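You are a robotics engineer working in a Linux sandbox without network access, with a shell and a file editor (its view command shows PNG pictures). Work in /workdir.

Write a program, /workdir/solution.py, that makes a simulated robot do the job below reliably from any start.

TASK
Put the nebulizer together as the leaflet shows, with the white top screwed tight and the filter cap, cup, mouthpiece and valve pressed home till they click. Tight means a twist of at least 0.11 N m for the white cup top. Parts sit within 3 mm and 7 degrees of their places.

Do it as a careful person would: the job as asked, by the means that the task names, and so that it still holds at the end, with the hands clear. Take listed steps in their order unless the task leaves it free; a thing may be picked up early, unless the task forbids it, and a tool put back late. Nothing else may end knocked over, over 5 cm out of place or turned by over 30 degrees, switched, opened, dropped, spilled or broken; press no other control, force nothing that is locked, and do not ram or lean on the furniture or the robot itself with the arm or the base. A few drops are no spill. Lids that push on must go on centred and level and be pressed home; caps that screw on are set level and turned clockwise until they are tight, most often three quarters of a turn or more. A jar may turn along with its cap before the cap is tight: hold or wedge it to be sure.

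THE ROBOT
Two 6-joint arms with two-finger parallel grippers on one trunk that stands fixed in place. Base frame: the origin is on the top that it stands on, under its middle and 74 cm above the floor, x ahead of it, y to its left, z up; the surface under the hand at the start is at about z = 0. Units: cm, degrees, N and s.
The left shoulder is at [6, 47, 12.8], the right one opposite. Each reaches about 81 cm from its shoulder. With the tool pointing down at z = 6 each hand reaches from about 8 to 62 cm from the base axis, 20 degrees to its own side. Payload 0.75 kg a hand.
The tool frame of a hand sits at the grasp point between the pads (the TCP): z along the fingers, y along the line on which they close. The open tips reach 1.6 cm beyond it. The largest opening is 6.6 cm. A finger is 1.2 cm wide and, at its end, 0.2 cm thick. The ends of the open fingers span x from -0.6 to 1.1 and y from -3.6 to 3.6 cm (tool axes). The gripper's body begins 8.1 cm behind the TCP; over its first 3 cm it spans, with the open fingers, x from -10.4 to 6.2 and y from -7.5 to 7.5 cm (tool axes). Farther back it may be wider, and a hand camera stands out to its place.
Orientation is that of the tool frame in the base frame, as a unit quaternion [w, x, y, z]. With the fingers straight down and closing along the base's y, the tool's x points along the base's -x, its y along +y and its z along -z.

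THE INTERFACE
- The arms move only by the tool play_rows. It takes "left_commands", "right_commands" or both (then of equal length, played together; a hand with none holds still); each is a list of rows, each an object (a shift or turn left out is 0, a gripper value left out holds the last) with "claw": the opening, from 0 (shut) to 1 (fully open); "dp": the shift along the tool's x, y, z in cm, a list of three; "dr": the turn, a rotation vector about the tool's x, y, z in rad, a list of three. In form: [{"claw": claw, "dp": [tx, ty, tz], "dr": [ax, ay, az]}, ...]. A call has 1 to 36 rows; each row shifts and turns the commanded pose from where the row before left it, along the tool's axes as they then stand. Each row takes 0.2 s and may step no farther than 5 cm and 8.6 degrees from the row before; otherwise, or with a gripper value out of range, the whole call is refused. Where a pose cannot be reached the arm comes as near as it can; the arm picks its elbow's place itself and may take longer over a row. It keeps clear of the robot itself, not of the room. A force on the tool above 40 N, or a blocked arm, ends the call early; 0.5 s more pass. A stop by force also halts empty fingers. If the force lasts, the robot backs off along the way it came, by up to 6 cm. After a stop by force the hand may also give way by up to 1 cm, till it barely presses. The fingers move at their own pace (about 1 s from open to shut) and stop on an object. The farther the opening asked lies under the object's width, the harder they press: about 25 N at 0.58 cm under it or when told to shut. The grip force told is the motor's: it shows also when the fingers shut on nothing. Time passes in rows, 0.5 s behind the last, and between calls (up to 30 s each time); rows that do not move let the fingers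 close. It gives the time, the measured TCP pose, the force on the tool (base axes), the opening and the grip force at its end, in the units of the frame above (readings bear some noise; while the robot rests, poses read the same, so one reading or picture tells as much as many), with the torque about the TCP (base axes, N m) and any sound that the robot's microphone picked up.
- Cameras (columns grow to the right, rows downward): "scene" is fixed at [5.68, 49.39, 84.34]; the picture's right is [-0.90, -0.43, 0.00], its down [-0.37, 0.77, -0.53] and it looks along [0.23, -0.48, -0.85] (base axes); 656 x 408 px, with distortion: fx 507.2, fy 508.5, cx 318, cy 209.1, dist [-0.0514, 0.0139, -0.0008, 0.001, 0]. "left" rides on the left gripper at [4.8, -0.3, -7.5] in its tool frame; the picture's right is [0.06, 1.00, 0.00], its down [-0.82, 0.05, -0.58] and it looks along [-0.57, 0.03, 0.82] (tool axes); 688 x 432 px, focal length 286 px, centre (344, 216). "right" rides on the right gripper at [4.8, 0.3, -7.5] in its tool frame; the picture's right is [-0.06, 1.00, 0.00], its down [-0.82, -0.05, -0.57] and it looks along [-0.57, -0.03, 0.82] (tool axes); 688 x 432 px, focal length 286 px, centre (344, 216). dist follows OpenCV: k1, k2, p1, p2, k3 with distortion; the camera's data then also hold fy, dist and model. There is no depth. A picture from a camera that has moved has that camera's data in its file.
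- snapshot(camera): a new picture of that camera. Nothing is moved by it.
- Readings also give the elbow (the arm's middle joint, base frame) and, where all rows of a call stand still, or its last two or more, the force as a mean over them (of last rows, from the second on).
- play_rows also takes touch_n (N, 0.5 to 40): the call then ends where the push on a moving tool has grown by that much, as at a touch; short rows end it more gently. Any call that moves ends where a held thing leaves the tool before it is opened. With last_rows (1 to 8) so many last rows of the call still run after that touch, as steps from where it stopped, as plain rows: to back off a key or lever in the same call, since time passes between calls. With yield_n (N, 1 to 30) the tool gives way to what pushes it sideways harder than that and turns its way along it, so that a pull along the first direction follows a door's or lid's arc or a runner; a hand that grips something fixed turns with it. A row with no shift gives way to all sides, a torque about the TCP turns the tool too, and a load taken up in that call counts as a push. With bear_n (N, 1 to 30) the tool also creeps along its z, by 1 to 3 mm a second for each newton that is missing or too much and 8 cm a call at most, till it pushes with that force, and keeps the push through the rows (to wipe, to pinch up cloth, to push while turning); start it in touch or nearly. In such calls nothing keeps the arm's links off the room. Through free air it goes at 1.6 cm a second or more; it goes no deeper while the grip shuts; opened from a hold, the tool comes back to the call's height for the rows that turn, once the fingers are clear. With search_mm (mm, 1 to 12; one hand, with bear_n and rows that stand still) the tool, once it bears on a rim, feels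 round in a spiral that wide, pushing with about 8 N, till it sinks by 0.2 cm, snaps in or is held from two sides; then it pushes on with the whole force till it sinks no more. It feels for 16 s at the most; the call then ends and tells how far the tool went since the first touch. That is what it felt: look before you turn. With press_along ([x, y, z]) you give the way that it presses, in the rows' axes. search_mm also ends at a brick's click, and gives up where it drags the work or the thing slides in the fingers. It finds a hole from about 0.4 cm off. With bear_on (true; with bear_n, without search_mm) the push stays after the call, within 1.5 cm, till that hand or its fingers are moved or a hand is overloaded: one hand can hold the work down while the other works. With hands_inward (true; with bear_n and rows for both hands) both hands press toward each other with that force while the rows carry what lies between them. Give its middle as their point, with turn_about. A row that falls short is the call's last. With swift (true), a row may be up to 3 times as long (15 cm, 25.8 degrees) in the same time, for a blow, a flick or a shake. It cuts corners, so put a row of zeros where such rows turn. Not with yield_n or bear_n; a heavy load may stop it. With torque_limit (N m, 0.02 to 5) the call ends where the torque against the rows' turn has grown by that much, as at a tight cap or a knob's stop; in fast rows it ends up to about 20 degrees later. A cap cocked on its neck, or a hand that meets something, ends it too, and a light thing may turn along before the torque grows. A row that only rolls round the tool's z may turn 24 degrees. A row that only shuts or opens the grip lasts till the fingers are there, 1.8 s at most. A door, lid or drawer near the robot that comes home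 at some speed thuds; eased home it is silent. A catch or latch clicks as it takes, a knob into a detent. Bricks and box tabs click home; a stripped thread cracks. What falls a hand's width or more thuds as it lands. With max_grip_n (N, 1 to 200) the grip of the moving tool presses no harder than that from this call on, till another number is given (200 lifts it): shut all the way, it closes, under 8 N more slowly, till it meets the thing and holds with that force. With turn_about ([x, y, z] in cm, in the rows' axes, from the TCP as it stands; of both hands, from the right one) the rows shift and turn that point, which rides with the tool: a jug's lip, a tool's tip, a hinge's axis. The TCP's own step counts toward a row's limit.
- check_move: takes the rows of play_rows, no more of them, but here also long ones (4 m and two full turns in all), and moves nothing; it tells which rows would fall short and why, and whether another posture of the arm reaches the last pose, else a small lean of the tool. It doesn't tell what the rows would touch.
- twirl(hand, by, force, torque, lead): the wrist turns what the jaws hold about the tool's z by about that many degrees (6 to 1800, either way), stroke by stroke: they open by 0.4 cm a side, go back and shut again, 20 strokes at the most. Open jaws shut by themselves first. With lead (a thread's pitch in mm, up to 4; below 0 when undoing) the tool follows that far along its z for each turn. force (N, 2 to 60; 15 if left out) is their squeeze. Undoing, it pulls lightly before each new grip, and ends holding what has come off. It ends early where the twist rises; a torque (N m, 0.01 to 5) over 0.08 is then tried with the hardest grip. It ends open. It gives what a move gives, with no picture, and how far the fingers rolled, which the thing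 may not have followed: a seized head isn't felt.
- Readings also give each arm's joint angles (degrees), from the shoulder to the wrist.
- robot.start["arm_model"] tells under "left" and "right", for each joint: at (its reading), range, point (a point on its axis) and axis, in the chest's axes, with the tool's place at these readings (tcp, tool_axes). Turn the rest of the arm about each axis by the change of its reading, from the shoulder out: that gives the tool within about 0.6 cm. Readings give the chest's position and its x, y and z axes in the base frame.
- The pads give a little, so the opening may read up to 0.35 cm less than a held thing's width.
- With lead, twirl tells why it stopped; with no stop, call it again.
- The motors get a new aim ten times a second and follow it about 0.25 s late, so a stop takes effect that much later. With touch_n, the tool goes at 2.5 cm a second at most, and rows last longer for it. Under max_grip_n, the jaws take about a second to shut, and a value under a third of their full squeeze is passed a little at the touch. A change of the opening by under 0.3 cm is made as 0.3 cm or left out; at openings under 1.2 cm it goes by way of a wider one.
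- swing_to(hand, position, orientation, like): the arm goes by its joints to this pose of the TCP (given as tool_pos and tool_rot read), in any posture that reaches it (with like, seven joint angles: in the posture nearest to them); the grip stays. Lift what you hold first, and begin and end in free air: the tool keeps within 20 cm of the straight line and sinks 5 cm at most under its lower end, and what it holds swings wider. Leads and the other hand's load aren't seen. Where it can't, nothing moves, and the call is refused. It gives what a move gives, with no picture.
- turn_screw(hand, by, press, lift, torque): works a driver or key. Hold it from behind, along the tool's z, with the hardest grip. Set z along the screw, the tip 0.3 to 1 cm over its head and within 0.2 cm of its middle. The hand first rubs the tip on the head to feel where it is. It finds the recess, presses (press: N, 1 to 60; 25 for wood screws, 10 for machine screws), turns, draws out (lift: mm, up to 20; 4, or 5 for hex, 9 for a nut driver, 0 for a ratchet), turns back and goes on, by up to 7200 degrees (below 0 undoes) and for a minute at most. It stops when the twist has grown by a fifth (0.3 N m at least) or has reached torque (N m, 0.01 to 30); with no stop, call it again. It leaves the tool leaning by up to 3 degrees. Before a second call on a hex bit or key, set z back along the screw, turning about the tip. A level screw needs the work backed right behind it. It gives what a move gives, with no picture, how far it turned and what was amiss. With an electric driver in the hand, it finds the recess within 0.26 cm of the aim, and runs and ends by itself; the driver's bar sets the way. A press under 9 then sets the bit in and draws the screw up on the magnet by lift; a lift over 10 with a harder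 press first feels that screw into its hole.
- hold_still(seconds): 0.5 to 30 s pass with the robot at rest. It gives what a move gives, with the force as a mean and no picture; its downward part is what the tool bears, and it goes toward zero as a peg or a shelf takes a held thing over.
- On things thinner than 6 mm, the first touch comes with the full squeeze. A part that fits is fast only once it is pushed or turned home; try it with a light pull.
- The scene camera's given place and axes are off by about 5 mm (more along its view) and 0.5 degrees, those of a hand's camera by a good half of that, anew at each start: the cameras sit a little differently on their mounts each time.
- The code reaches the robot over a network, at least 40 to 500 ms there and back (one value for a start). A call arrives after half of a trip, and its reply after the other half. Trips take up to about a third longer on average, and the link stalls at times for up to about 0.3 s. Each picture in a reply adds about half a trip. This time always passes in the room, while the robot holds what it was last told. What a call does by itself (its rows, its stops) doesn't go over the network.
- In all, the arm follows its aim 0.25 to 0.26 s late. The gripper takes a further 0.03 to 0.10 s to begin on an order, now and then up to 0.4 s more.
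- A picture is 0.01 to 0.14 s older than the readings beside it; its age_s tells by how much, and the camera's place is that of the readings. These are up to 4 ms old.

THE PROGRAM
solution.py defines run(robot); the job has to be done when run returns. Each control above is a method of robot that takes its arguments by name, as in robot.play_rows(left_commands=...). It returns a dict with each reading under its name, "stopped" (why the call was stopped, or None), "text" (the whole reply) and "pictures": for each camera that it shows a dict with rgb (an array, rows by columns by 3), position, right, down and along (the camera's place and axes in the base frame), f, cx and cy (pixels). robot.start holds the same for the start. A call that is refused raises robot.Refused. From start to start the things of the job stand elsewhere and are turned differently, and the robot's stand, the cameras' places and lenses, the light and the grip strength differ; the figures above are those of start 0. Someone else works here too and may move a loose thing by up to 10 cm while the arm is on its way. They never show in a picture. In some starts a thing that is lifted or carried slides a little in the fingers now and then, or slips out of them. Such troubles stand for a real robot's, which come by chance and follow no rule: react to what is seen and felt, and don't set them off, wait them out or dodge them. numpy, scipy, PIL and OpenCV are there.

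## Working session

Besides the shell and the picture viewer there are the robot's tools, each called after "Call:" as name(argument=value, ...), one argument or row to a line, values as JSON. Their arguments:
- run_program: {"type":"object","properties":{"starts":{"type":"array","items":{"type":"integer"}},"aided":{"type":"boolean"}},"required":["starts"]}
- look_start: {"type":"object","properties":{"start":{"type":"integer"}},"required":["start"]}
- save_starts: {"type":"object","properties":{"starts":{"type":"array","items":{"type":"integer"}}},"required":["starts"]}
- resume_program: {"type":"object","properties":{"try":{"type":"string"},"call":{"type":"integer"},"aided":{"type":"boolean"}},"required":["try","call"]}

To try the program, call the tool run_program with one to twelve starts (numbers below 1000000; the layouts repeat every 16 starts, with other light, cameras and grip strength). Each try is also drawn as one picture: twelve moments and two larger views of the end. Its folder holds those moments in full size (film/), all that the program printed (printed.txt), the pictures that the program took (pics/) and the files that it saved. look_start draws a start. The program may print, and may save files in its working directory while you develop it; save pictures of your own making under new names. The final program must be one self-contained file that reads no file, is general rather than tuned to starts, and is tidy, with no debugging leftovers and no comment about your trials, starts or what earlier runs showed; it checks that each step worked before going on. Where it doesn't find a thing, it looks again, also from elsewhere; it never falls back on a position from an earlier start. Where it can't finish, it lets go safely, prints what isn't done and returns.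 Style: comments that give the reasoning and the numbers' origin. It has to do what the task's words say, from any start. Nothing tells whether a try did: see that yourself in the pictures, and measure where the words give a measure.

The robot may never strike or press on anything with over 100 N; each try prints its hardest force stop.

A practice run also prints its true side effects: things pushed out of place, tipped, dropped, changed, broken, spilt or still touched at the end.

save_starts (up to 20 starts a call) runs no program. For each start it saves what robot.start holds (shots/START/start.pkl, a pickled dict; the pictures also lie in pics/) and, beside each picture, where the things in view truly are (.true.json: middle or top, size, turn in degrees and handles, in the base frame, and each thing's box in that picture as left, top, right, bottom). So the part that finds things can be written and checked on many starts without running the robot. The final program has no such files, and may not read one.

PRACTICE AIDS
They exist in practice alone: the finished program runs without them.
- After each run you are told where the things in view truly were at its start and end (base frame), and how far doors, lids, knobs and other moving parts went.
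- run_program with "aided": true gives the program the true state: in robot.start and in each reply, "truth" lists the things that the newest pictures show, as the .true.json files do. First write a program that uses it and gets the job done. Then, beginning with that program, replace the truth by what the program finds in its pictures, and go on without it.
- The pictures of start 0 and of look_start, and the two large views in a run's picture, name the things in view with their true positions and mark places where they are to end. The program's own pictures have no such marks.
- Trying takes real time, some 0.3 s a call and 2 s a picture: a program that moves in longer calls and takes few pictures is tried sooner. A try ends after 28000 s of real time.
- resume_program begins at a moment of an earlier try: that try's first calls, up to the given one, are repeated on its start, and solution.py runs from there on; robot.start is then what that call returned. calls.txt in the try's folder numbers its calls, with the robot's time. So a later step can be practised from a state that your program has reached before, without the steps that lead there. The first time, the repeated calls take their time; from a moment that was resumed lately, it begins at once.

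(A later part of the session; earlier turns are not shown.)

```bash
cd /workdir; sed -n 1170,1620p solution.py
```

```text
                    view.fit(body, lever @ spread(*guise.deviations) @ lever.T, others)
                start = body.pose
                self.put(name, body, guise.deviations)
                if self.clearance([body.hull().mean(0)], [name, *FURNITURE]) < 0.6:
                    continue   # another part is there
                share, found, surprise, _ = self.compare(arm, view, name) or (0, 0, 0, None)
                # A thing that is largely hidden could be mistaken for much else.
                whole = guise.shape.outline(carry(inverse(start), view.pose[:3, 3]))[3].sum()
                if min(share, 1.6 * found / whole) >= enough:
                    # An edge that is not there says more than one that is.
                    fits.append((found - 1.5 * (found / share - found) - surprise, guise, start))
        self.things.pop(name, None)
        if fits:
            _, guise, start = max(fits, key=lambda fit: fit[0])
            self.put(name, Body(guise.shape, start), guise.deviations)
            self.observe(arm, view, name, enough)
        return bool(fits)


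def lever_of(away):
    """Turns a step about one point into the same motion about a point `away` from it."""
    matrix = np.eye(6)
    matrix[:3, 3:] = np.radians(np.cross(np.eye(3), away)).T
    return matrix


# --------------------------------------------------------------------------
# Choosing how to hold the hand.
# --------------------------------------------------------------------------

# Points on one finger, with its pad at y = 0: on three edges, closest together at the tip,
# and on the knuckle, which stands out as far as the gripper's body.
FINGER = np.concatenate([
    *(FINGER_OUTLINE[corner] + np.outer(np.linspace(0, 1, 9) ** 1.5, root - FINGER_OUTLINE[corner])
      for corner, root in ((1, (-3.5, 1.0, -8.1)), (2, (1.75, 0.3, -3.2)), (3, (2.5, 4.0, -8.1)))),
    lattice((-1.5, 0, 1.5), (2, 3.1, 4.2), (-3.0, -5.5))])


def hand_at(point, yaw, pitch):
    """The tool's pose with the fingertips at the point, the camera looking along `yaw`,
    and the fingers leaning that way from straight down by `pitch`."""
    return shift(*point) @ turn("z", yaw) @ turn("y", 180 - pitch) @ shift(*-PINCH)


def upright(pose):
    return shift(*pose[:3, 3]) @ turn("z", heading(pose[:, 0]))


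def awkwardness(world, arm, tool, width, rise=0.0, skip=()):
    """A cost for holding the tool there and lifting it by `rise`; infinite if the arm
    can't, or if the hand would touch anything but `skip`."""
    high = shift(0, 0, rise) @ tool
    if np.linalg.norm(carry(high, (0, 0, -arm.hand)) - arm.shoulder) > arm.upper + arm.fore + 2:
        return np.inf
    palm = carry(tool, PALM)
    fingers = carry(tool, np.concatenate([(FINGER + (0, width / 2, 0)) * (1, side, 1)
                                          for side in (1, -1)]))
    # The robot's trunk stands on the origin, and each arm's foot under its shoulder.
    room = min(world.clearance(palm, skip), palm[:, 2].min() - 0.5,
               np.hypot(*palm[:, :2].T).min() - 7,
               np.hypot(*(palm - arm.shoulder)[:, :2].T).min() - 11)
    gap = min(world.clearance(fingers, skip), fingers[:, 2].min() + 0.1)
    if room < 0.8 or gap < 0.2:
        return np.inf
    postures = np.array([arm.joints_for(tool), arm.joints_for(high)])
    if not all(arm.can_hold(joints) for joints in postures) or np.ptp(postures, axis=0).max() > 60:
        return np.inf
    elbow, wrist = postures[:, 2].min() - arm.crank, postures[:, 4].min()
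    return (2 / room ** 2 + 0.3 / (gap + 0.3) ** 2 + (25 / elbow) ** 3 + (15 / wrist) ** 2
            + np.sum((postures[0, [3, 4, 5]] / (100, 150, 150)) ** 4))


def opening(name):
    """With this opening the fingers pass over the part with room to spare."""
    return min(PARTS[name].width + 1.6, 1.85 * PARTS[name].width, WIDEST)


def taking_cost(world, arm, tool, name, skip):
    """The awkwardness of lifting a part. The fingers must not catch a tray's rim as they shut."""
    cost = awkwardness(world, arm, tool, opening(name), 3, skip)
    shut = cost < np.inf and awkwardness(world, arm, tool, PARTS[name].width, 3, [name])
    return max(cost, shut)


def best_grasp(world, name, source, places):
    """The cheapest way to take the part from `source` to one of `places`:
    cost, arm, the tool's pose in the part's frame, and the place, turned as need be."""
    part, width, options = PARTS[name], opening(name), [(np.inf, None, None, None)]
    yaws = np.arange(0, 360, 10)
    if name == "mouthpiece":   # the spout has to pass between the fingers
        yaws = yaws[np.abs(wrapped(yaws - 90, 180)) <= 20]
    turns = yaws[None, :] - yaws[:, None]
    barred = np.where(turns % (part.period or 10), np.inf, 0)
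    for pitch in (0, 10, -10, 20, -20, 28, 36, 44):
        leaning = (pitch / 22) ** 2
        if leaning > min(option[0] for option in options):
            break
        grasps = [hand_at((0, 0, part.pinch), yaw, pitch) for yaw in yaws]
        for arm in world.arms:
            taking = np.array([taking_cost(world, arm, source @ grasp, name, [name])
                               for grasp in grasps])
            if taking.min() == np.inf:
                continue
            for place in places:
                giving = [awkwardness(world, arm, place @ grasp, width, part.entry + 1, [name])
                          for grasp in grasps]
                costs = leaning + taking[:, None] + giving + barred
                take, give = np.unravel_index(costs.argmin(), costs.shape)
                turned = place @ turn("z", turns[take, give])
                options.append((costs.min(), arm, grasps[take], turned))
    return min(options, key=lambda option: option[0])


def cheapest(options, purpose):
    cost, *choice = min(options, key=lambda option: option[0], default=[np.inf])
    if cost == np.inf:
        raise OutOfReach(f"no hand can get near enough {purpose}")
    return choice


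LEANS = np.arange(-56, 49, 8)   # as far as the hand can lean before it meets the table


def holds_on(world, name):
    """The ways to take a part however it lies: cost, arm, the tool's pose in the part's frame.
    Round a part on its side the hand may also roll sideways, away from what is next to it."""
    pose, floor = world.things[name].pose, world.things[name].hull()[:, 2].min()
    for (rank, height), yaw, roll, pitch in product(enumerate(HOLDS[name]), range(0, 360, 30),
                                                    range(-32, 33, 16), LEANS):
        point = carry(pose, height * UP) - 0.15 * UP   # a little below its axis
        tool = (shift(*point) @ turn("z", heading(pose[:, 2]) + yaw) @ turn("x", roll)
                @ hand_at((0, 0, 0), 0, pitch))
        grasp = inverse(pose) @ tool
        askew = 0.25 < abs(grasp[2, 1]) < 0.97   # the pads are flat neither on sides nor on ends
        on_spout = name == "mouthpiece" and rank == 0 and abs(grasp[1, 1]) > 0.35
        grounded = roll and point[2] - abs(tool[2, 1]) * opening(name) / 2 < floor + 0.2
        for arm in () if askew or on_spout or grounded else world.arms:
            cost = taking_cost(world, arm, tool, name, [])
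            if cost < np.inf:
                yield cost + rank + (roll / 10) ** 2 + (pitch / 50) ** 2, arm, grasp


def best_putting(world, name, holds):
    """With which of the holds to put a part on a free spot of a tray, as upright as can be:
    the arm, the tool's pose in the part's frame, and the part's new pose.

    Leaning the hand from one side to the other rights a part that lies on its side.
    One that is upside down, or hemmed in, is first laid on its side in the open."""
    spots = [spot for tray in ("left tray", "right tray") if tray in world.things for spot
             in carry(world.things[tray].pose, lattice((-4, 0, 4), (-4, 0, 4), [TRAY_FLOOR]))]
    shape, width, takes, options = fallen_shape(name), opening(name), {}, []
    for (taking, arm, grasp), lean in product(holds, LEANS):
        tilt = tilt_of(hand_at((0, 0, 0), 0, lean) @ inverse(grasp))
        steady = tilt < 15 or name == "mouthpiece"   # beyond that, all topple that have no spout
        cost = taking + (tilt / 4 if steady else 12 + abs(tilt - 90) / 4) + (lean / 50) ** 2
        if cost < takes.get((arm, lean), [np.inf])[0]:
            takes[arm, lean] = cost, grasp
    for (arm, lean), (cost, grasp) in sorted(takes.items(), key=lambda take: take[1][0]):
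        if any(option[0] < cost for option in options):
            break
        for spot, yaw in product(spots, range(0, 360, 30)):
            put = Body(shape, hand_at(spot, yaw, lean) @ inverse(grasp))
            put.pose = put.resting(spot[2])
            room = world.clearance(put.hull(), [name])
            if room > 1:
                giving = awkwardness(world, arm, put.pose @ grasp, width, 3, [name])
                if giving < np.inf and tilt_of(put.pose) > 65:   # it will be taken again
                    again = hand_at(carry(put.pose @ grasp, PINCH), heading(-put.pose[:, 2]), 48)
                    giving += min(awkwardness(world, arm, again, width, 3, [name]), 10)
                options.append((cost + giving + 4 / room, arm, grasp, put.pose))
    return cheapest(options, f"to stand the {name} on a tray")


def best_reach(world, point, width, swings, name):
    """The arm, yaw and pitch with which to work on a point from as steep as can be,
    leaving the hand room to swing about it by the given angles."""
    options = []
    for arm in world.arms:
        for yaw in heading(point - arm.shoulder) + np.arange(-90, 91, 15):
            for pitch in (0, 5, 10, 15, 20, 26):
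                tools = [hand_at(point, yaw + swing, pitch) for swing in swings]
                cost = max(awkwardness(world, arm, tool, width, 2, [name]) for tool in tools)
                options.append((cost + (pitch / 10) ** 2, arm, yaw, pitch))
    return cheapest(options, f"to fasten the {name}")


def best_viewpoint(world, point, distance, slant, aside):
    """The arm and the tool's pose for a look at the point, at least `slant` off the
    vertical, and about `aside` off the line from the shoulder."""
    options = []
    for arm in world.arms:
        outward = heading(point - arm.shoulder)
        for yaw in np.arange(-90, 91, 10):
            for pitch in (-10, 0, 12, 25, 38):
                # 17 degrees off the tool's axis lies the middle of what the fingers leave free.
                ray = turn("z", outward + yaw) @ turn("y", -max(slant, pitch + 17))
                pose = (hand_at(point + distance * ray[:3, 2], outward + yaw, pitch)
                        @ shift(*PINCH - arm.mount[:3, 3]))
                cost = awkwardness(world, arm, pose, WIDEST) + (pitch / 25) ** 2
                options.append((cost + ((yaw - aside) / 20) ** 2, arm, pose))
    return cheapest(options, "to look")


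# --------------------------------------------------------------------------
# The job.
# --------------------------------------------------------------------------

JOSTLED = (0.15, 0.15, 0, 0, 0, 1)   # how far the work may shift a light thing on the table


def standing_guise(name, dropped):
    """The mouthpiece's spout is sought only once its tube is found."""
    shape = mouthpiece_shape() if name == "mouthpiece" else PARTS[name].shape
    lean = 5 if dropped else 0.05
    return Guise(shape, [np.eye(4)], 0.15, 1.5, 8, (0.3, 0.3, 0.25, lean, lean, 6), dropped)


def fallen_guise(name):
    shape, stances = fallen_shape(name), []
    for tilt, roll in FALLS[name]:
        pose = turn("x", tilt) @ turn("z", roll) @ shift(0, 0, -PARTS[name].height / 2)
        yaws = range(0, 360 if tilt < 180 else PARTS[name].period or 1, 15)
        stances += [turn("z", yaw) @ Body(shape, pose).resting(0) for yaw in yaws]
    return Guise(shape, stances, 0.3, 2.5, 30, (0.3, 0.3, 0.3, 7, 7, 7), True)


class Bench:
    """Gets the hands about, and keeps track of where everything is."""

    def __init__(self, robot):
        self.arms = [Arm(robot, "left"), Arm(robot, "right")]
        self.world = World(robot, self.arms, [*FURNITURE, *PARTS])
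        self.things = self.world.things
        self.furniture = dict(FURNITURE)   # the compressor's shape grows with each part
        self.parked = set()
        self.missed = {}      # things that a picture did not show, and where they should be
        self.unseen = set()   # parts that were let go, and that no picture has shown since
        self.sought = set()   # things that were looked for since the last part went home
        for arm in self.arms:
            self.world.find_mount(arm, robot.start["pictures"][arm.side])

    def seat(self, name, above=0.0):
        return self.things["compressor"].pose @ shift(*PARTS[name].seat) @ shift(0, 0, above)

    # ---- Getting about ----

    def safe_height(self, arm):
        """For the TCP: the fingertips or the load pass 3 cm above all but the leaflet."""
        tops = [self.furniture["compressor"].hull(),
                *(self.things[name].hull() for name in PARTS if name in self.things),
                *(room.hull() for room in self.world.reserved.values())]
        hanging = arm.load.hull()[:, 2].max() if arm.load else 0
        return np.concatenate(tops)[:, 2].max() + 3 + max(hanging, 2)

    def park(self, arm):
        """Draws the hand back to before its shoulder."""
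        if arm not in self.parked:
            arm.travel(hand_at(arm.shoulder + (20, 0, 9), 0, 0), self.safe_height(arm))
            self.parked.add(arm)

    def go(self, arm, pose):
        for other in self.arms:
            if other is not arm:
                self.park(other)
        self.parked.discard(arm)
        arm.travel(arm.raised(pose), self.safe_height(arm))

    # ---- Looking ----

    @staticmethod
    def enough(name):
        return PARTS[name].enough if name in PARTS else 0.58

    def look(self, arm):
        """Takes a picture and checks all that should be in it."""
        view = self.world.view(arm)
        for name in [*FURNITURE, *PARTS]:
            if name in self.things and self.things[name] is not arm.fence:
                share = self.world.check(arm, view, name, self.enough(name) - 0.05)
                if share is not None:
                    view.shares[name] = share
                    self.missed.pop(name, None)
                    if share < 0.35:   # as much as chance edges give
                        self.miss(name)
                    elif self.sees(name, view):
                        self.unseen.discard(name)
        return view

    def miss(self, name):
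        self.missed[name] = self.things[name].pose[:3, 3]

    def sees(self, name, *views):
        return np.mean([view.shares.get(name, 0) for view in views]) >= self.enough(name) - 0.05

    def look_at(self, point, distance, slant=0, aside=0):
        arm, pose = best_viewpoint(self.world, point, distance, slant, aside)
        self.go(arm, pose)
        if arm.width < WIDEST - 0.5 and not arm.load:
            arm.jaws(WIDEST)
        return arm, self.look(arm)

    def look_round(self, name, distance, slant=0, asides=(-25, 25, 0)):
        """Pictures of a known thing from several sides."""
        views = []
        for aside in asides:
            views.append(self.look_at(self.things[name].pose[:3, 3], distance, slant, aside)[1])
            if name in self.missed:
                break
        return views

    def search(self, arm, view, name, middle, half, dropped=False):
        """Looks for a thing in one picture. A part that was dropped may lean or lie,
        and it may have landed on the compressor or even part way on its seat."""
        if name in FURNITURE:
            yaws = {"compressor": range(0, 360, 10),
                    "leaflet": range(-126, -53, 6)}.get(name, range(0, 90, 10))
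            standing = Guise(self.furniture[name], [turn("z", yaw) for yaw in yaws], 0.8, 4, 8,
                             (0.8, 0.8, 0.03, 0.05, 0.05, 6), False)
            haunts = [(standing, (*middle[:2], 0), half)]
        else:
            standing, low = standing_guise(name, dropped), (*middle[:2], 0.25)
            haunts = [(standing, low, half)]   # 0.25 will do for a tray and for the table
            if dropped:
                part, fallen = PARTS[name], fallen_guise(name)
                deck = carry(self.things["compressor"].pose, DECK * UP)
                haunts += [(fallen, low, half), (standing, deck, 8), (fallen, deck, 8)]
                haunts += [(standing, self.seat(name, height)[:3, 3], 1)
                           for height in np.arange(0, part.proud + part.entry + 0.2, 0.45)]
        if not self.world.search(arm, view, name, haunts, self.enough(name)):
            return False
        self.missed.pop(name, None)
        if name == "mouthpiece" and self.things[name].shape is standing.shape:
            self.find_spout([view])
        return True

    def find(self, name, around):
        """Looks for a thing round a point, and then ever farther afield, till pictures
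        from other sides bear a find out. Returns whether it is found."""
        self.sought.add(name)
        self.things.pop(name, None)
        if name in PARTS and np.hypot(*(self.seat(name)[:3, 3] - around)[:2]) < 4:
            around = self.reserve_seat(name)
        distance, half, asides = (22, 12, (-30, 30)) if name in PARTS else (32, 16, (25,))
        spots = list(lattice((18, 32, 46), range(-45, 46, 15), [0]))   # all that the hands reach
        if name in PARTS:
            spots.append(carry(self.things["compressor"].pose, DECK * UP))
        spots.sort(key=lambda spot: np.hypot(*(spot - around)[:2]))
        for point, aside in [(around, 0), (around, -45), *product(spots, [0])]:
            self.missed[name] = around
            with suppress(OutOfReach):
                arm, view = self.look_at(point, distance, aside=aside)
                if self.search(arm, view, name, point, half, dropped=True):
                    views = self.look_round(name, distance - 2, asides=asides)
                    if self.sees(name, *views) and name not in self.missed:
                        self.world.reserved.pop(name, None)
                        return True
            self.things.pop(name, None)
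        self.missed[name] = around
        return False

    def reserve_seat(self, name):
        """A part that was lost over its seat may stand on it, loose and cocked. Keeps the
        hands out of that room, and returns its middle."""
        part, room = PARTS[name], Shape()
        height = part.proud + part.entry + part.height
        room.tube(0, height, SOLID, np.hypot(*part.shape.hull()[:, :2].T).max() + 0.5)
        self.world.reserved[name] = Body(room, self.seat(name))
        return self.seat(name, height / 2)[:3, 3]

    def survey(self):
        """Finds the trays, one before each arm, what is on them, the compressor between
        them and the leaflet behind it. Each search begins halfway out in the hands' reach.
        A part that is not seen now is sought later."""
        self.survey_tray("right tray", -24, list(PARTS)[3:])
        if not self.find("compressor", np.array([31.0, 0, 3])):
            raise Trouble("the compressor was not found")
        self.find("leaflet", self.things["compressor"].pose[:3, 3] + (12, 0, 0))
        for arm in self.arms:
            arm.fence = self.things.get("leaflet")
        self.survey_tray("left tray", 24, list(PARTS)[:3])

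    def survey_tray(self, tray, y, names):
        middle = np.array([30.0, y, 0])
        if self.find(tray, middle):
            middle = self.things[tray].pose[:3, 3]
        for aside in (0, -40, 40):
            if not set(names) <= set(self.things):
                arm, view = self.look_at(middle, 24, aside=aside)
                for name in names:
                    if name not in self.things and not self.search(arm, view, name, middle, 8):
                        self.missed[name] = middle
        if {tray, "mouthpiece"} <= set(self.things) and "mouthpiece" in names:   # it is on a peg
            peg = (inverse(self.things[tray].pose) @ self.things["mouthpiece"].pose)[:3, 3]
            self.things[tray].shape = self.things[tray].shape.joined(peg_shape(), peg)

    def find_spout(self, views):
        """Turns the mouthpiece to where its spout stands out most from what lies beside it."""
        body, spout = self.things["mouthpiece"], spout_shape()
        body.shape = mouthpiece_shape()

        def contrast(pose):   # chance edges give 0.3
            steps = [view.contrasts(Body(spout, pose), (0.5, 0, -0.5), self.things.values())
                     for view in views]
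            return np.sum(np.abs(np.concatenate(steps)) - 0.3)
        body.pose = max((body.pose @ turn("z", yaw) for yaw in range(0, 360, 2)), key=contrast)
        body.shape = PARTS["mouthpiece"].shape
        self.world.renew(self.world.slots["mouthpiece"][5:], [2])

    def find_foot(self, views):
        """Turns the cup to where the bevels of its square foot lie on thin bright lines."""
        cup, foot, yaws = self.things["cup"], foot_shape(), np.arange(0, 90, 0.5)
        scores = np.array([
            np.mean([view.contrasts(Body(foot, cup.pose @ turn("z", yaw)), (-0.5, 1, -0.5)).mean()
                     for view in views]) for yaw in yaws])
        peak = np.maximum(scores - scores.max() / 2, 0) @ np.exp(4j * np.radians(yaws))
        cup.pose = cup.pose @ turn("z", np.angle(peak, deg=True) / 4)
        self.world.renew(self.world.slots["cup"][5:], [0.1])

    def track(self, arm):
        """Looks round, and finds how the held part sits in the fingers."""
        view, load = self.look(arm), arm.load
        local = copy.copy(view)
        local.pose = inverse(arm.tool) @ view.pose
        others = [Body(body.shape, inverse(arm.tool) @ body.pose) for body in self.things.values()]

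        def fitted(slide, swing):
            seen = Body(load.shape, shift(*PINCH - slide * arm.tool[2, :3]) @ turn("y", swing)
                        @ shift(*-PINCH) @ load.settled)
            lever = lever_of(seen.pose[:3, 3] - PINCH)
            doubt = lever @ spread(0.06, 0.03, 0.08, 0.7, 1.5, 0.7) @ lever.T
            if load.name == "mouthpiece":   # its spout shows how far it has rolled on the pads
                doubt[3:, 3:] += 2.5 ** 2 * np.outer(seen.pose[:3, 2], seen.pose[:3, 2])
            local.fit(seen, doubt, others)
            return local.agreement(seen, others, 1.0)[0], seen.pose
        (share, pose), boldness = fitted(0, 0), 0
        # It may have slid down between the pads, or have swung about them. The bolder the
        # guess, the better it must fit. Too little of a thin part shows to tell a small swing.
        slides, swings = np.arange(-0.6, 1.7, 0.2), np.outer(np.arange(4, 41, 4), (-1, 1)).ravel()
        for guesses, gain, thin in ((product([0], (-3, 3)), 0.05, ("filter", "baffle")),
                                    (product(slides, [0]), 0.1, ()),
                                    (product(slides, swings[:6]), 0.15, ("filter",)),
                                    (product(slides, swings[6:]), 0.2, ("filter",))):
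            needed = max(share - boldness + gain, 0.7)
            if needed < 0.92 and load.name not in thin:
                other = max((fitted(*guess) for guess in guesses), key=lambda fit: fit[0])
                if other[0] > needed:
                    (share, pose), boldness = other, gain
                    load.settled = pose
        if share > 0.45:
            load.pose = pose
        return view
```

```bash
cd /workdir; sed -n 1620,2003p solution.py
```

```text
        return view


class Job(Bench):
    """Puts the parts on the compressor."""

    def __init__(self, robot):
        super().__init__(robot)
        self.fitted = []
        self.twists = []     # the torques read while the top was turned
        self.tight = False

    def holder(self):
        return next((arm for arm in self.arms if arm.load), None)

    def watch(self, arm, name):
        """Looks, and breaks off if a thing that the hand is about to work among is gone."""
        view = self.look(arm)
        if {name, "compressor", *(set(PARTS) - self.sought)} & set(self.missed):
            raise Trouble("something has been moved")
        return view

    def pick(self, arm, name, grasp, yaw=0.0):
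        """Takes a part; `grasp` is the tool's pose in the part's frame."""
        part, body = PARTS[name], self.things[name]

        def above(height):
            return shift(0, 0, height) @ body.pose @ grasp
        # The last picture from above the part comes with the fingertips still clear of it.
        tips = carry(above(0), PINCH)[2]
        head = body.hull()[:, 2].max() - tips
        self.go(arm, above(max(head + 3, 7.5 - tips)))
        arm.jaws(opening(name))
        for height in (head + 1.3, 0.6, 0, None):
            if not self.sees(name, self.watch(arm, name)):
                self.miss(name)
                raise Trouble(f"the {name} is not as it was seen")
            if height is not None:
                arm.move(above(height), pace=0.8)
        arm.jaws(0, max_grip_n=part.grip)
        if not 0.55 * part.width < arm.width < part.width + 0.4:
            self.miss(name)
            raise Trouble(f"the fingers did not get hold of the {name}")
        del self.things[name]
        pose = inverse(arm.tool) @ body.pose
        pose[1, 3] -= carry(pose, carry(grasp, PINCH) * UP)[1]   # the fingers centre it
        shape = squeezed_filter_shape(arm.width, pose[1, :3]) if name == "filter" else body.shape
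        arm.load = Load(name, shape, pose, yaw)
        arm.move(shift(0, 0, 3) @ arm.tool, pace=0.6, free=False)
        for other in self.things:
            self.world.loosen(other, JOSTLED)
        self.track(arm)
        arm.load.settled = arm.load.pose

    def release(self, arm):
        load, arm.load = arm.load, None
        head = carry(arm.tool, load.hull())[:, 2].max() - carry(arm.tool, PINCH)[2]
        arm.jaws(opening(load.name))
        self.look(arm)
        arm.rise(head + 1.5)
        self.look(arm)

    def set_down(self, arm):
        """Puts the held part on a tray."""
        load = arm.load
        pose = best_putting(self.world, load.name, [(0, arm, inverse(load.pose))])[2]

        def above(height):
            return shift(0, 0, height) @ pose @ inverse(load.pose)
        self.go(arm, above(4))
        self.track(arm)
        for height in (1.5, 0.5, 0):
            arm.move(above(height), pace=0.5, free=height > 0)
        self.missed[load.name] = pose[:3, 3]   # it may yet topple or roll
        self.release(arm)

    def stand_up(self, name):
        """Takes a part that has fallen or is hemmed in, and puts it on a tray."""
        arm, grasp, _ = best_putting(self.world, name, holds_on(self.world, name))
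        self.pick(arm, name, grasp)
        self.set_down(arm)

    def study(self, name):
        """Finds out all about a standing part's pose that its seat asks for."""
        body = self.things[name]
        if body.pose[2, 3] < DECK + 0.5 and tilt_of(body.pose) < 8:   # it is on a level floor
            rim = shift(0, 0, PARTS[name].height)   # of which the pictures tell most
            self.world.loosen(name, tilt_of(body.pose) * np.array([0.04, 0.04, 0.04, 0, 0, 0]))
            body.pose = upright(body.pose @ rim) @ inverse(rim)
            self.world.renew(self.world.slots[name][3:5], [0.3, 0.3])
        else:   # it may be cocked on its seat or peg
            self.world.loosen(name, (0.1, 0.1, 0.2, 3, 3, 0))
        if name == "cup":   # its foot shows only from low down
            self.find_foot(self.look_round(name, 18, slant=42))
        if name == "mouthpiece":
            self.find_spout(self.look_round(name, 21, asides=(-35, 35)))
        if name in self.missed:
            raise Trouble(f"the {name} has been moved")

    def bring(self, name):
        """Takes the part so that it can go on its seat; returns False if it lies too badly.
        If no hand can turn the mouthpiece far enough on the way, it is first set there
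        turned, and then taken again."""
        body = self.things[name]
        # Off its peg the mouthpiece hardly balances, so it is also taken as it leans on its spout.
        if tilt_of(body.pose) > (50 if name == "mouthpiece" else 8):
            return False
        if tilt_of(body.pose) < 25:
            self.study(name)
        seat = self.seat(name, PARTS[name].proud)
        _, arm, grasp, place = best_grasp(self.world, name, body.pose, [seat])
        if arm is None and name == "mouthpiece":
            halfway = [pose for pose in (seat @ turn("z", yaw) for yaw in range(45, 360, 45))
                       if best_grasp(self.world, name, pose, [seat])[0] < 3]
            _, arm, grasp, place = best_grasp(self.world, name, body.pose, halfway)
        if arm is None:
            return False
        self.pick(arm, name, grasp, heading((inverse(seat) @ place)[:, 0]))
        if name == "mouthpiece":   # it will be held upright
            arm.load.shape = PARTS[name].shape
        return True

    def can_place(self, arm):
        """Whether the hand still gets to the seat, though its load may have swung."""
        load, part = arm.load, PARTS[arm.load.name]
        tool = self.seat(load.name, part.proud) @ turn("z", load.yaw) @ inverse(load.pose)
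        joints = arm.joints_for(shift(0, 0, part.entry + 1) @ tool)
        return self.world.clearance(carry(tool, PALM)) > 0 and arm.can_hold(joints, 10, 0)

    def place(self, arm):
        """Sets the held part on its seat, pushes it home if it clicks, and lets go.
        Returns False if it is only set there to be taken again."""
        load, name, part = arm.load, arm.load.name, PARTS[arm.load.name]

        def above(height):
            return self.seat(name, part.proud + height) @ turn("z", load.yaw) @ inverse(load.pose)

        def too_high(height):
            return step_between(above(height), arm.tool)[2]
        # From either side the part does not hide its seat.
        self.go(arm, above(part.entry + 2.5) @ shift(0, 4.5, 0))
        views = [self.track(arm)]
        if "compressor" not in self.missed:
            arm.travel(arm.raised(above(part.entry + 2.5) @ shift(0, -4.5, 0)), 0)
            views.append(self.track(arm))
        if not any(self.sees("compressor", view) for view in views):
            self.miss("compressor")
        for height in (1.8, 1.1, 0.65, 0.35):
            if "compressor" in self.missed:
                raise Trouble("the compressor has been moved")
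            if not self.can_place(arm):
                raise Trouble(f"the {name} has swung too far in the fingers")
            arm.move(above(part.entry + height), pace=0.8)
            self.track(arm)
        arm.line_up(above(part.entry + 0.35))
        for height in np.linspace(part.entry, 0, int(part.entry / 0.7) + 2)[1:]:
            arm.move(above(height), pace=0.25, free=False)
            if too_high(height) > 0.8:
                break
        final = not part.period or abs(wrapped(load.yaw, part.period)) < 1
        if final and not arm.clicked:   # with little more than friction takes, to force nothing
            arm.bear_down(12, too_high(0) + 2 * part.proud)
        else:
            arm.relax()
        self.world.loosen("compressor", JOSTLED)
        self.track(arm)
        snug = 1.15 if name == "mouthpiece" else 0.5   # from this height on it may bind
        if too_high(0) > snug and not arm.clicked:
            load.refusals += 1
            if name == "cup":   # its square foot has 4 degrees of play: try to either side
                load.pose = load.pose @ turn("z", 5 * load.refusals * (-1) ** load.refusals)
                load.settled = load.pose
            raise Trouble(f"the {name} does not go in")
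        if final and name in CLICKING and not arm.clicked:
            arm.bear_down(40, part.proud + 0.7)
        if final and name == "mouthpiece":   # the push may turn it, or the compressor under it
            for _ in range(3):
                self.world.loosen("compressor", JOSTLED)
                self.track(arm)
                if abs(step_between(above(0), arm.tool)[5]) < 2:
                    break
                arm.move(above(too_high(0) - 0.2), free=False)
                arm.relax()
        loose = 0 if final else too_high(0)   # unpushed, the mouthpiece sticks where it is let go
        self.expect(name, arm.tool @ load.pose, 0 if arm.clicked else part.proud + loose)
        self.release(arm)
        return final

    def expect(self, name, pose, height):
        """Has the next pictures look for the part on its seat, turned like `pose`."""
        seat = self.seat(name, height)
        body = Body(PARTS[name].shape, seat @ turn("z", heading((inverse(seat) @ pose)[:, 0])))
        self.world.loosen("compressor", JOSTLED)
        self.world.put(name, body, (0.08, 0.08, 0.2, 1.5, 1.5, 2), base="compressor")
        self.unseen.add(name)

    def press(self, name):
        """Presses a part from above with the fingertips: till it clicks, or if it has
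        clicked already, just enough to set it level."""
        part, (width, depth) = PARTS[name], CLICKING[name]
        proud, force = (0, 25) if self.fast(name) else (part.proud, 45)
        head = self.seat(name, part.height)[:3, 3]
        arm, yaw, pitch = best_reach(self.world, head, width, [0], name)
        # Leaning fingertips touch a flat top with their lower corners.
        touch = np.array([0.05 + 0.04 * min(pitch, 10) * (depth == 0), 0, 0.1 - depth])

        def above(height):
            rim = carry(self.things[name].pose, part.height * UP)
            rim[2] = self.seat(name, proud + part.height + height)[2, 3]
            return hand_at(rim, yaw, pitch) @ shift(*-touch)
        self.go(arm, above(depth + 2.8))
        self.watch(arm, name)
        arm.jaws(width, max_grip_n=200)
        for height in (1.7, 1.0, 0.45):
            arm.move(above(depth + height), pace=0.6)
            self.look(arm)
        arm.line_up(above(depth + 0.45))
        arm.move(above(0), pace=0.3)
        arm.bear_down(force, proud + 0.35 + max(step_between(above(0), arm.tool)[2], 0))
        self.expect(name, self.things[name].pose, 0 if self.fast(name) else proud)
        arm.rise(depth + 2.5)
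        arm.jaws(WIDEST)
        self.look(arm)
        if not self.fast(name):
            raise Trouble(f"the {name} did not click")

    def screw(self):
        """Turns the top clockwise, stroke by stroke, till it is tight.

        The cup's square foot keeps the cup from turning along, and a push from above keeps
        the compressor from it. Torque readings scatter by 0.025 N m, so the top counts as
        tight once a mean of them passes the task's 0.11 N m by four standard errors."""
        swing = 54   # to either side; the thread has two turns of 3 mm, and up to one is idle
        arm, yaw, pitch = best_reach(self.world, self.seat("top", 0.8)[:3, 3], WIDEST,
                                     [-swing, 0, swing], "top")

        def at(angle, height):
            return hand_at(self.seat("top", 0.8 + height)[:3, 3], yaw + angle, pitch)
        self.go(arm, at(swing, 5.5))
        arm.jaws(WIDEST)
        for height in (3, 0.6):
            self.watch(arm, "top")
            arm.move(at(swing, height), pace=0.8)
        for _ in range(14):   # over four turns
            self.watch(arm, "top")
            arm.move(at(swing, 0), pace=0.6)
            level = step_between(at(swing, 0), arm.tool)[2]
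            arm.jaws(0, max_grip_n=12)
            angle = swing
            while angle > -swing and not self.tight:
                angle -= 12 if self.gain(1) < 0.06 and self.gain(3) < 0.04 else 2.5
                arm.move(at(angle, level + 0.3 * (angle - swing) / 360), free=False, push=6)
                self.twists.append(-arm.tool[:3, 2] @ arm.reply[arm.side + "_torque"])
                self.tight = any(self.gain(count) > 0.11 + 0.1 / count ** 0.5
                                 for count in (2, 4, 8))
            arm.relax()
            arm.jaws(WIDEST)
            self.world.loosen("top", (0.05, 0.05, 0.15, 1, 1, 0))
            self.world.loosen("compressor", JOSTLED)
            self.look(arm)
            if self.tight:
                break
            arm.follow([arm.joints_for(at(back, 0.6)) for back in np.arange(angle, swing + 1, 6)])
        arm.rise(4.5)
        self.look(arm)
        if not self.tight:
            raise Trouble("the top did not get tight")

    def gain(self, count):
        """By how much the last torques exceed those of the first two strokes, which are
        little but the wrist's friction."""
        return np.mean(self.twists[-count:]) - np.median(self.twists[:18]) if self.twists else 0

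    def sits(self, name, play=0.0):
        """Whether the part is within the task's 3 mm and 7 degrees of its seat,
        or no more than `play` above that."""
        off, period = inverse(self.seat(name)) @ self.things[name].pose, PARTS[name].period
        off[2, 3] -= np.clip(off[2, 3], 0, play)
        return (name not in self.missed and np.linalg.norm(off[:3, 3]) < 0.3 and tilt_of(off) < 7
                and (not period or abs(wrapped(heading(off[:, 0]), period)) < 7))

    def fast(self, name):
        return self.tight if name == "top" else any(arm.clicked for arm in self.arms)

    def find_missed(self, name):
        """Finds what the work on this part needs, and what else may have got in its way."""
        for other in [*FURNITURE, *PARTS]:
            needed = other in (name, "compressor")
            if other in self.missed and (needed or not (other in self.sought or self.holder())):
                if not self.find(other, self.missed[other]) and needed:
                    raise Hopeless(f"the {other} was not found")

    def fit(self, name):
        """One attempt to bring a part home from wherever it is."""
        part = PARTS[name]
        play = 1.5 * part.proud
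        self.find_missed(name)
        if not (self.holder() or self.fast(name) or self.sits(name, play) or self.bring(name)):
            self.stand_up(name)
            return
        arm = self.holder()
        # A part that was refused five times cannot lie in the fingers as it seems to.
        if arm and (arm.load.refusals == 5 or not self.can_place(arm)):
            self.set_down(arm)
            return
        if arm and not self.place(arm):
            return
        if not self.fast(name):
            self.confirm(name, play)
            if name == "top":
                self.screw()
            if name in CLICKING:
                self.press(name)
        elif name == "valve":   # it and the mouthpiece can click while still a little cocked
            self.press(name)
        self.confirm(name)
        del self.things[name]
        self.furniture["compressor"] = self.furniture["compressor"].joined(part.shape, part.seat)
        self.things["compressor"].shape = self.furniture["compressor"]
        self.fitted.append(name)
        self.sought -= set(self.things)
        for arm in self.arms:
            arm.clicked = False

    def confirm(self, name, play=0.0):
        """Makes sure that the part sits; heights show best in slanting pictures.
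        A click or a rising twist vouches for a part that is hard to make out."""
        for aside in (-30, 30, 0, None):
            if self.sits(name, play) and (self.fast(name) or name not in self.unseen):
                return
            if aside is not None:
                self.world.loosen(name, (0.1, 0.1, 0.2, 1, 1, 2))
                self.look_at(self.things[name].pose[:3, 3], 19, slant=abs(aside) + 5, aside=aside)
        if name in self.unseen:
            self.miss(name)
        raise Trouble(f"the {name} does not sit right")

    def recover(self, name):
        """After a mishap: eases off, frees the fingers, and notes a part that has fallen."""
        for arm in set(self.arms) - self.parked:
            with suppress(Trouble):
                arm.relax()
                if arm.load and arm.clicked:   # lifting it now would lift the compressor
                    self.expect(name, arm.tool @ arm.load.pose, 0)
                    self.release(arm)
            if not arm.load:
                arm.jaws(min(arm.width + 0.6, WIDEST))
            if not (name in self.things or self.holder()):
                self.missed.setdefault(name, arm.tool[:3, 3] * (1, 1, 0))

    def assemble(self):
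        self.survey()
        for name in PARTS:
            cause = Trouble(f"the {name} could not be stood up")
            for _ in range(14):   # enough to take a part anew twice, with five tries each time
                try:
                    self.fit(name)
                except Trouble as trouble:
                    cause = trouble
                    self.recover(name)
                if name in self.fitted or isinstance(cause, Hopeless):
                    break
            if name not in self.fitted:
                raise cause

    def withdraw(self):
        """Puts back what a hand still holds, and draws both hands clear."""
        for arm in sorted(self.arms, key=lambda arm: arm in self.parked):
            if arm.load:
                with suppress(Trouble):
                    self.set_down(arm)
            with suppress(Trouble):
                self.park(arm)


def run(robot):
    job = Job(robot)
    try:
        job.assemble()
        print("The nebulizer is put together.")
    except Trouble as trouble:
        undone = ", ".join(name for name in PARTS if name not in job.fitted)
        print(f"Stopped, because {trouble}. Not fitted: {undone}.")
    job.withdraw()
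```

```bash
cd /workdir; ls runs | tail -20; cat dev/e6.py; cat dev/build.py
```

```text
034_start224
034_start225
034_start226
034_start227
034_start228
034_start229
034_start230
034_start231
035_start224
036_start224
037_start224
038_start229
039_start176
039_start179
039_start181
039_start182
039_start183
039_start184
039_start186
039_start187

_go = Job.go
def go(self, arm, pose):
    if not hasattr(self, 'todrop'):
        self.rng = np.random.default_rng(int(abs(self.world.robot.start['right_tool_pos'][0]) * 1000 + self.world.robot.start['pictures']['left']['f'] * 100))
        self.todrop = set(self.rng.permutation(list(PARTS))[:3]); log('TODROP', self.todrop); print(*self.todrop)
    if arm.load and arm.load.name in self.todrop:
        name = arm.load.name; self.todrop.discard(name); f = self.rng.uniform(-0.3, 0.8)
        p = nudged(arm.tool, step_between(arm.tool, pose) * np.clip(f, 0, 1)); high = self.safe_height(arm)
        p[2, 3] = high if f > 0 else high + f * 3.3 * (high - arm.tool[2, 3])
        arm.travel(arm.raised(p), high if f > 0 else 0)
        log('DROP', name, round(f, 2), (arm.tool @ arm.load.pose)[:3, 3])
        arm.jaws(min(PARTS[name].width + 0.5, WIDEST)); arm.jaws(0); arm.send([])
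    _go(self, arm, pose)
Job.go = go
"""python3 dev/build.py [main.py ...]  -> solution.py ; with --final strips #DEV lines"""
import sys,glob
final='--final' in sys.argv; extra=[a for a in sys.argv[1:] if not a.startswith('--')]
files=sorted(glob.glob('/workdir/src/[0-9]*.py'))+([] if final else ['/workdir/dev/rec.py'])+extra
s=''.join(open(f).read() for f in files)
if final: s=''.join(l for l in s.splitlines(True) if '#DEV' not in l)
open('/workdir/solution.py','w').write(s.rstrip('\n')+'\n'); compile(s,'solution.py','exec'); print(len(s.splitlines()),'lines')
```

```bash
cd /workdir; ls runs/039_start183; cat runs/039_start183/printed.txt | cut -c1-220 | head -60; grep -n -B40 -A6 "met something" runs/039_start183/log.txt | cut -c1-220 | head -120
```

```text
calls.txt
film
film.png
kept.pkl
log.pkl
log.txt
pics
printed.txt
solution.py
cap filter mouthpiece
filter TROUBLE the filter slipped out of the fingers
cap TROUBLE the cap slipped out of the fingers
cap TROUBLE the left hand met something
cap TROUBLE the cap is not as it was seen
mouthpiece TROUBLE the mouthpiece slipped out of the fingers
The nebulizer is put together.
152-[122]    search cap [] []
153-[125]    look right compr=0.86 left =0.80 cup=0.88
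154-[125]    search cap [] []
155-[128]    look left 
156-[128]    search cap [63, 60, 42] (array([56.91, 13.35,  1.69]), 68)
157-[130]    nudged? cap 0.23 0.22
158-[130]    look left cap=0.23
159-[132]    look left left =0.98 cup=0.99
160-[132]    search cap [] []
161-[135]    look right 
162-[135]    search cap [] []
163-[138]    look left left =0.90
164-[138]    search cap [98, 97, 89, 89] (array([36.42, 22.55,  1.44]), 92)
165-[140]    look left left =1.00 right=1.00 cap=0.80 cup=0.84 mouth=0.79
166-[142]    look left left =1.00 cap=0.72 cup=0.84
167-[142]    EST cap [36.5  22.83  1.83] yaw -22.1 tilt 91.3 TRUE [36.3, 21.7, 2.1] yaw 158.0 tilt 90 z [-0.1, 4.2]
168-[142]    off cap [ -9.63 -20.95  -5.98] 91.3 158.9
169-[142] stand up cap left 91 40 11
170-[145]    look left left =1.00 cap=0.97 cup=0.91
171-[146]    miss [-0.08 -0.07  0.06  0.15 -0.26  0.23]
172-[147]    look left left =0.95 cap=0.96 cup=0.88
173-[148]    miss [ 0.07 -0.03  0.01 -0.14  0.    0.1 ]
174-[149]    look left left =0.95 cap=0.98 cup=0.55
175-[150]    miss [ 0.06 -0.05 -0.02 -0.21 -0.11  0.22]
176-[151]    look left left =0.56 cap=0.92 cup=0.72
177-[151]    EST cap [36.49 22.89  2.02] yaw -22.1 tilt 90.9 TRUE [36.3, 21.7, 2.1] yaw 158.0 tilt 90 z [-0.1, 4.2]
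178-[152]    shut 3.2 24.2
179-[154]    nudged? left tray 0.5 0.5
180-[154]    nudged? cup 0.1 0.31
181-[154]    look left left =0.50 cup=0.10
182-[154]    track 0.93 [-0.05  0.05  0.01 -0.37  0.68 -0.57] w 3.2 24.3
183-[154] set down cap left 40 11 [25.92 26.96  0.62]
184-[157]    nudged? cup 0.08 0.07
185-[157]    look left left =1.00 cup=0.08
186-[157]    wide track 0.05 0.7 0.72 [-0.03 -0.    0.03 -0.1  -1.98 -0.1 ]
187-[157]    wide track 0.1 0.7 0.72 [-0.07 -0.    0.18 -0.06 -0.38 -0.08]
188-[157]    wide track 0.15 0.7 0.87 [ 0.09 -0.    0.72 -0.02 12.1  -0.01]
189-[157]    wide track 0.2 0.87 0.91 [ 0.64 -0.02  1.07  0.02 29.82  0.04]
190-[157]    track 0.87 [ 0.09 -0.    0.72 -0.02 12.1  -0.01] w 3.2 23.8
191-[160]      # play_rows ['stopped in row 4 (left hand): the force on the tool passed its limit at 40 N (the readings are from after the stop); the commanded pose is now the measured one']
192:[160] TROUBLE the left hand met something
193-[161] == fit cap 2
194-[161] set down cap left 40 2 [26.34 27.17  0.37]
195-[163]    nudged? left tray 0.41 1.0
196-[163]    nudged? cup 0.07 0.08
197-[163]    look left left =1.00 cup=0.07
198-[163]    wide track 0.05 0.09 0.35 [-0.2  -0.   -0.21 -0.1  -5.49 -0.07]
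```

```bash
cd /workdir; sed -n 192,260p runs/039_start183/log.txt | cut -c1-200; cd dev; python3 pv.py 039_start183 145 166 1; cat pv.py
```

```text
[160] TROUBLE the left hand met something
[161] == fit cap 2
[161] set down cap left 40 2 [26.34 27.17  0.37]
[163]    nudged? left tray 0.41 1.0
[163]    nudged? cup 0.07 0.08
[163]    look left left =1.00 cup=0.07
[163]    wide track 0.05 0.09 0.35 [-0.2  -0.   -0.21 -0.1  -5.49 -0.07]
[163]    wide track 0.1 0.09 0.33 [-1.24  0.03  0.99 -0.11 -2.73 -0.09]
[163]    wide track 0.15 0.09 0.38 [-0.1  -0.03 -0.38  0.16 -8.25  0.19]
[163]    wide track 0.2 0.09 0.26 [ -0.42  -0.03  -0.15   0.17 -13.77   0.19]
[163]    track 0.09 [-0.   -0.   -0.01 -0.   -0.02  0.  ] w 3.84 24.2
[168]    nudged? cup 0.03 0.04
[168]    look left left =0.92 cup=0.03
[170]    nudged? cup 0.02 0.1
[170]    look left left =0.94 cup=0.02
[170] == fit cap 3
[170] -- find cap [26.34 27.17  0.37]
[173]    nudged? cup 0.09 0.14
[173]    look left left =0.91 cup=0.09
[173]    search cap [65] (array([24.04, 25.85,  0.52]), 22)
[175]    nudged? cup 0.06 0.17
[175]    look left compr=0.80 left =0.98 right=0.96 cap=0.86 cup=0.06
[177]    nudged? cup 0.06 0.17
[177]    look left left =0.94 cap=0.87 cup=0.06
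[177]    EST cap [23.96 26.    0.94] yaw 1.3 tilt 23.3 TRUE [24.6, 25.7, 2.0] yaw -135.0 tilt 162 z [0.2, 3.9]
[177] -- find cup [33.58 24.95  0.36]
[179]    look left left =1.00 cap=1.00
[179]    search cup [183, 183, 183, 183] (array([35.3 , 25.79,  2.28]), 90)
[181]    look left left =1.00 right=1.00 cap=0.67 cup=0.93 mouth=0.86
[183]    look left left =0.99 cup=0.91
[183]    EST cup [35.28 25.8   2.37] yaw -122.2 tilt 90.3 TRUE [33.1, 27.2, 2.5] yaw -122.0 tilt 90 z [-0.3, 5.3]
[183]    off cap [  3.01 -23.99  -6.75] 23.2 -177.5
[183] stand up cap left 23 16 1
[186]    look left left =0.99 cap=0.82 cup=0.90
[187]    miss [-0.07 -0.07  0.12 -0.28 -0.09 -0.1 ]
[188]    look left left =0.99 cap=0.85 cup=0.88
[189]    miss [ 0.04 -0.01  0.14 -0.21 -0.03 -0.06]
[190]    look left left =0.91 cap=0.81 cup=0.93
[191]    miss [ 0.05 -0.04  0.13 -0.1  -0.05  0.17]
[192]    look left left =0.95 cap=0.81 cup=0.90
[192]    EST cap [23.95 26.    0.99] yaw 0.9 tilt 23.4 TRUE [24.6, 25.7, 2.0] yaw -135.0 tilt 162 z [0.2, 3.9]
[193]    shut 3.16 23.8
[195]    look left left =1.00 cup=0.99
[195]    wide track 0.05 0.76 0.75 [-0.   -0.01  0.    0.1   1.   -0.02]
[195]    wide track 0.1 0.76 0.77 [-0.07 -0.01  0.12  0.03 -0.04 -0.  ]
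[195]    wide track 0.15 0.76 1.0 [-0.1  -0.01  0.01  0.17 -5.7  -0.02]
[195]    track 1.0 [-0.1  -0.01  0.01  0.17 -5.7  -0.02] w 3.16 23.8
[195] set down cap left 0 1 [26.77 23.8   0.35]
[197]    look left left =1.00 cup=0.90
[197]    track 0.97 [ 0.01 -0.01  0.01  0.22  0.35 -0.01] w 3.16 24.0
[202]    look left left =1.00 cup=0.92
[204]    look left left =1.00 cup=0.88
[204] == fit cap 4
[204] -- find cap [26.77 23.8   0.35]
[207]    look left left =1.00 cup=0.82
[207]    search cap [167, 154, 123, 76] (array([26.86, 23.72,  2.71]), 159)
[209]    look left compr=0.71 left =1.00 right=0.89 cap=0.71 cup=0.91 baffl=0.90 top=0.75 mouth=0.74 valve=0.87
[211]    look left compr=0.97 left =1.00 cap=0.97 cup=0.87
[211]    EST cap [26.86 23.73  2.77] yaw 1.0 tilt 159.5 TRUE [27.1, 23.6, 1.6] yaw 158.0 tilt 180 z [0.4, 2.9]
[211]    off cap [  0.04 -21.72  -5.04] 159.4 -178.0
[211] stand up cap left 159 24 90
[214]    nudged? cap 0.6 0.62
[214]    look left left =1.00 cap=0.60 cup=0.90
[214] TROUBLE the cap is not as it was seen
[216] == fit cap 5
[216] -- find cap [26.86 23.73  2.77]
[219]    look left compr=1.00 left =0.99 cup=0.84
[219]    search cap [167, 167, 154, 76] (array([26.77, 23.84,  3.31]), 178)
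[221]    look left compr=0.84 left =1.00 right=0.88 cap=0.94 cup=0.92 baffl=0.98 top=1.00 mouth=0.77 valve=0.87
264 264
"""pv.py RUN from to [step] [crop] : sheet of the program's own pictures, by call number"""
from sheet import *
import json
d='../runs/'+sys.argv[1]; a,b=int(sys.argv[2]),int(sys.argv[3]); step=int(sys.argv[4]) if len(sys.argv)>4 else 1
calls=[l.split() for l in open(d+'/calls.txt')]; sn=[(int(c[0]),c[1]) for c in calls if c[-1]=='snapshot']
fs=[f for f in sorted(glob.glob(d+'/pics/*.png')) if not f.split('/')[-1].startswith('000')]
print(len(sn),len(fs))
sel=[(s,f) for s,f in zip(sn,fs) if a<=s[0]<=b][::step]
crop=len(sys.argv)>5
ims=[cv2.imread(f)[:,:,::-1] for s,f in sel]
ims=[i[50:330,184:504] if crop else cv2.resize(i,(344,216),interpolation=cv2.INTER_AREA) for i in ims]
sheet(ims,cols=5,labels=[f'{s[0]} {s[1]}s '+f.split('/')[-1][:5] for s,f in sel])
```

View /tmp/a.png

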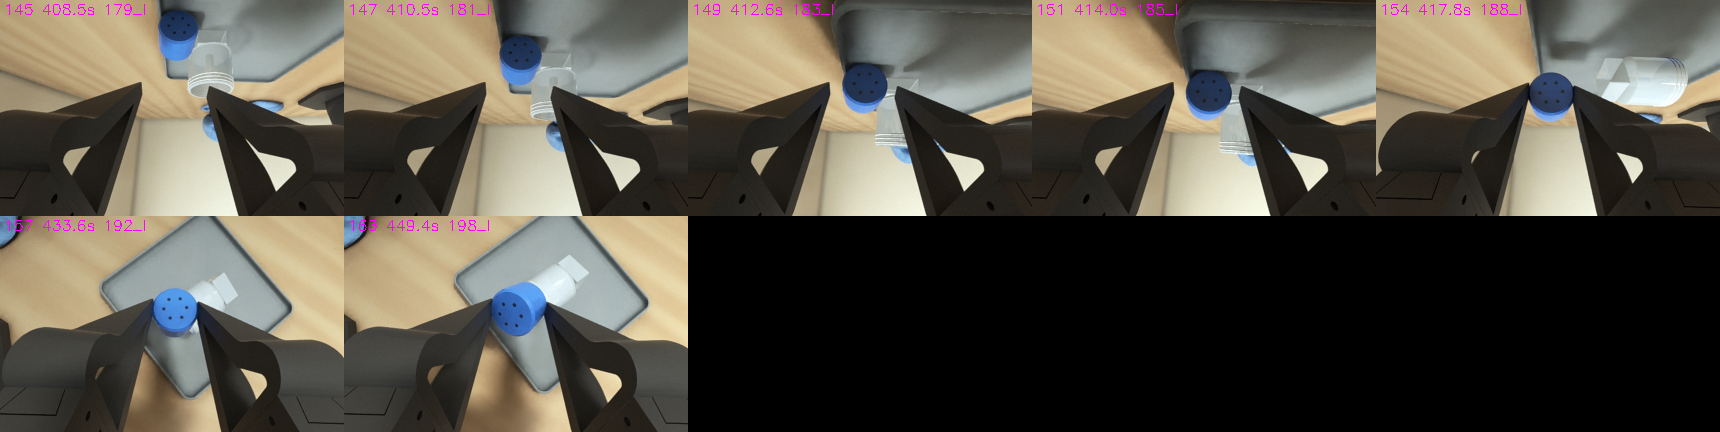

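```bash
cd /workdir; cp solution.py dev/backup/final_040.py; cp -r src dev/backup/src_v12
```

```text
(no output)
```

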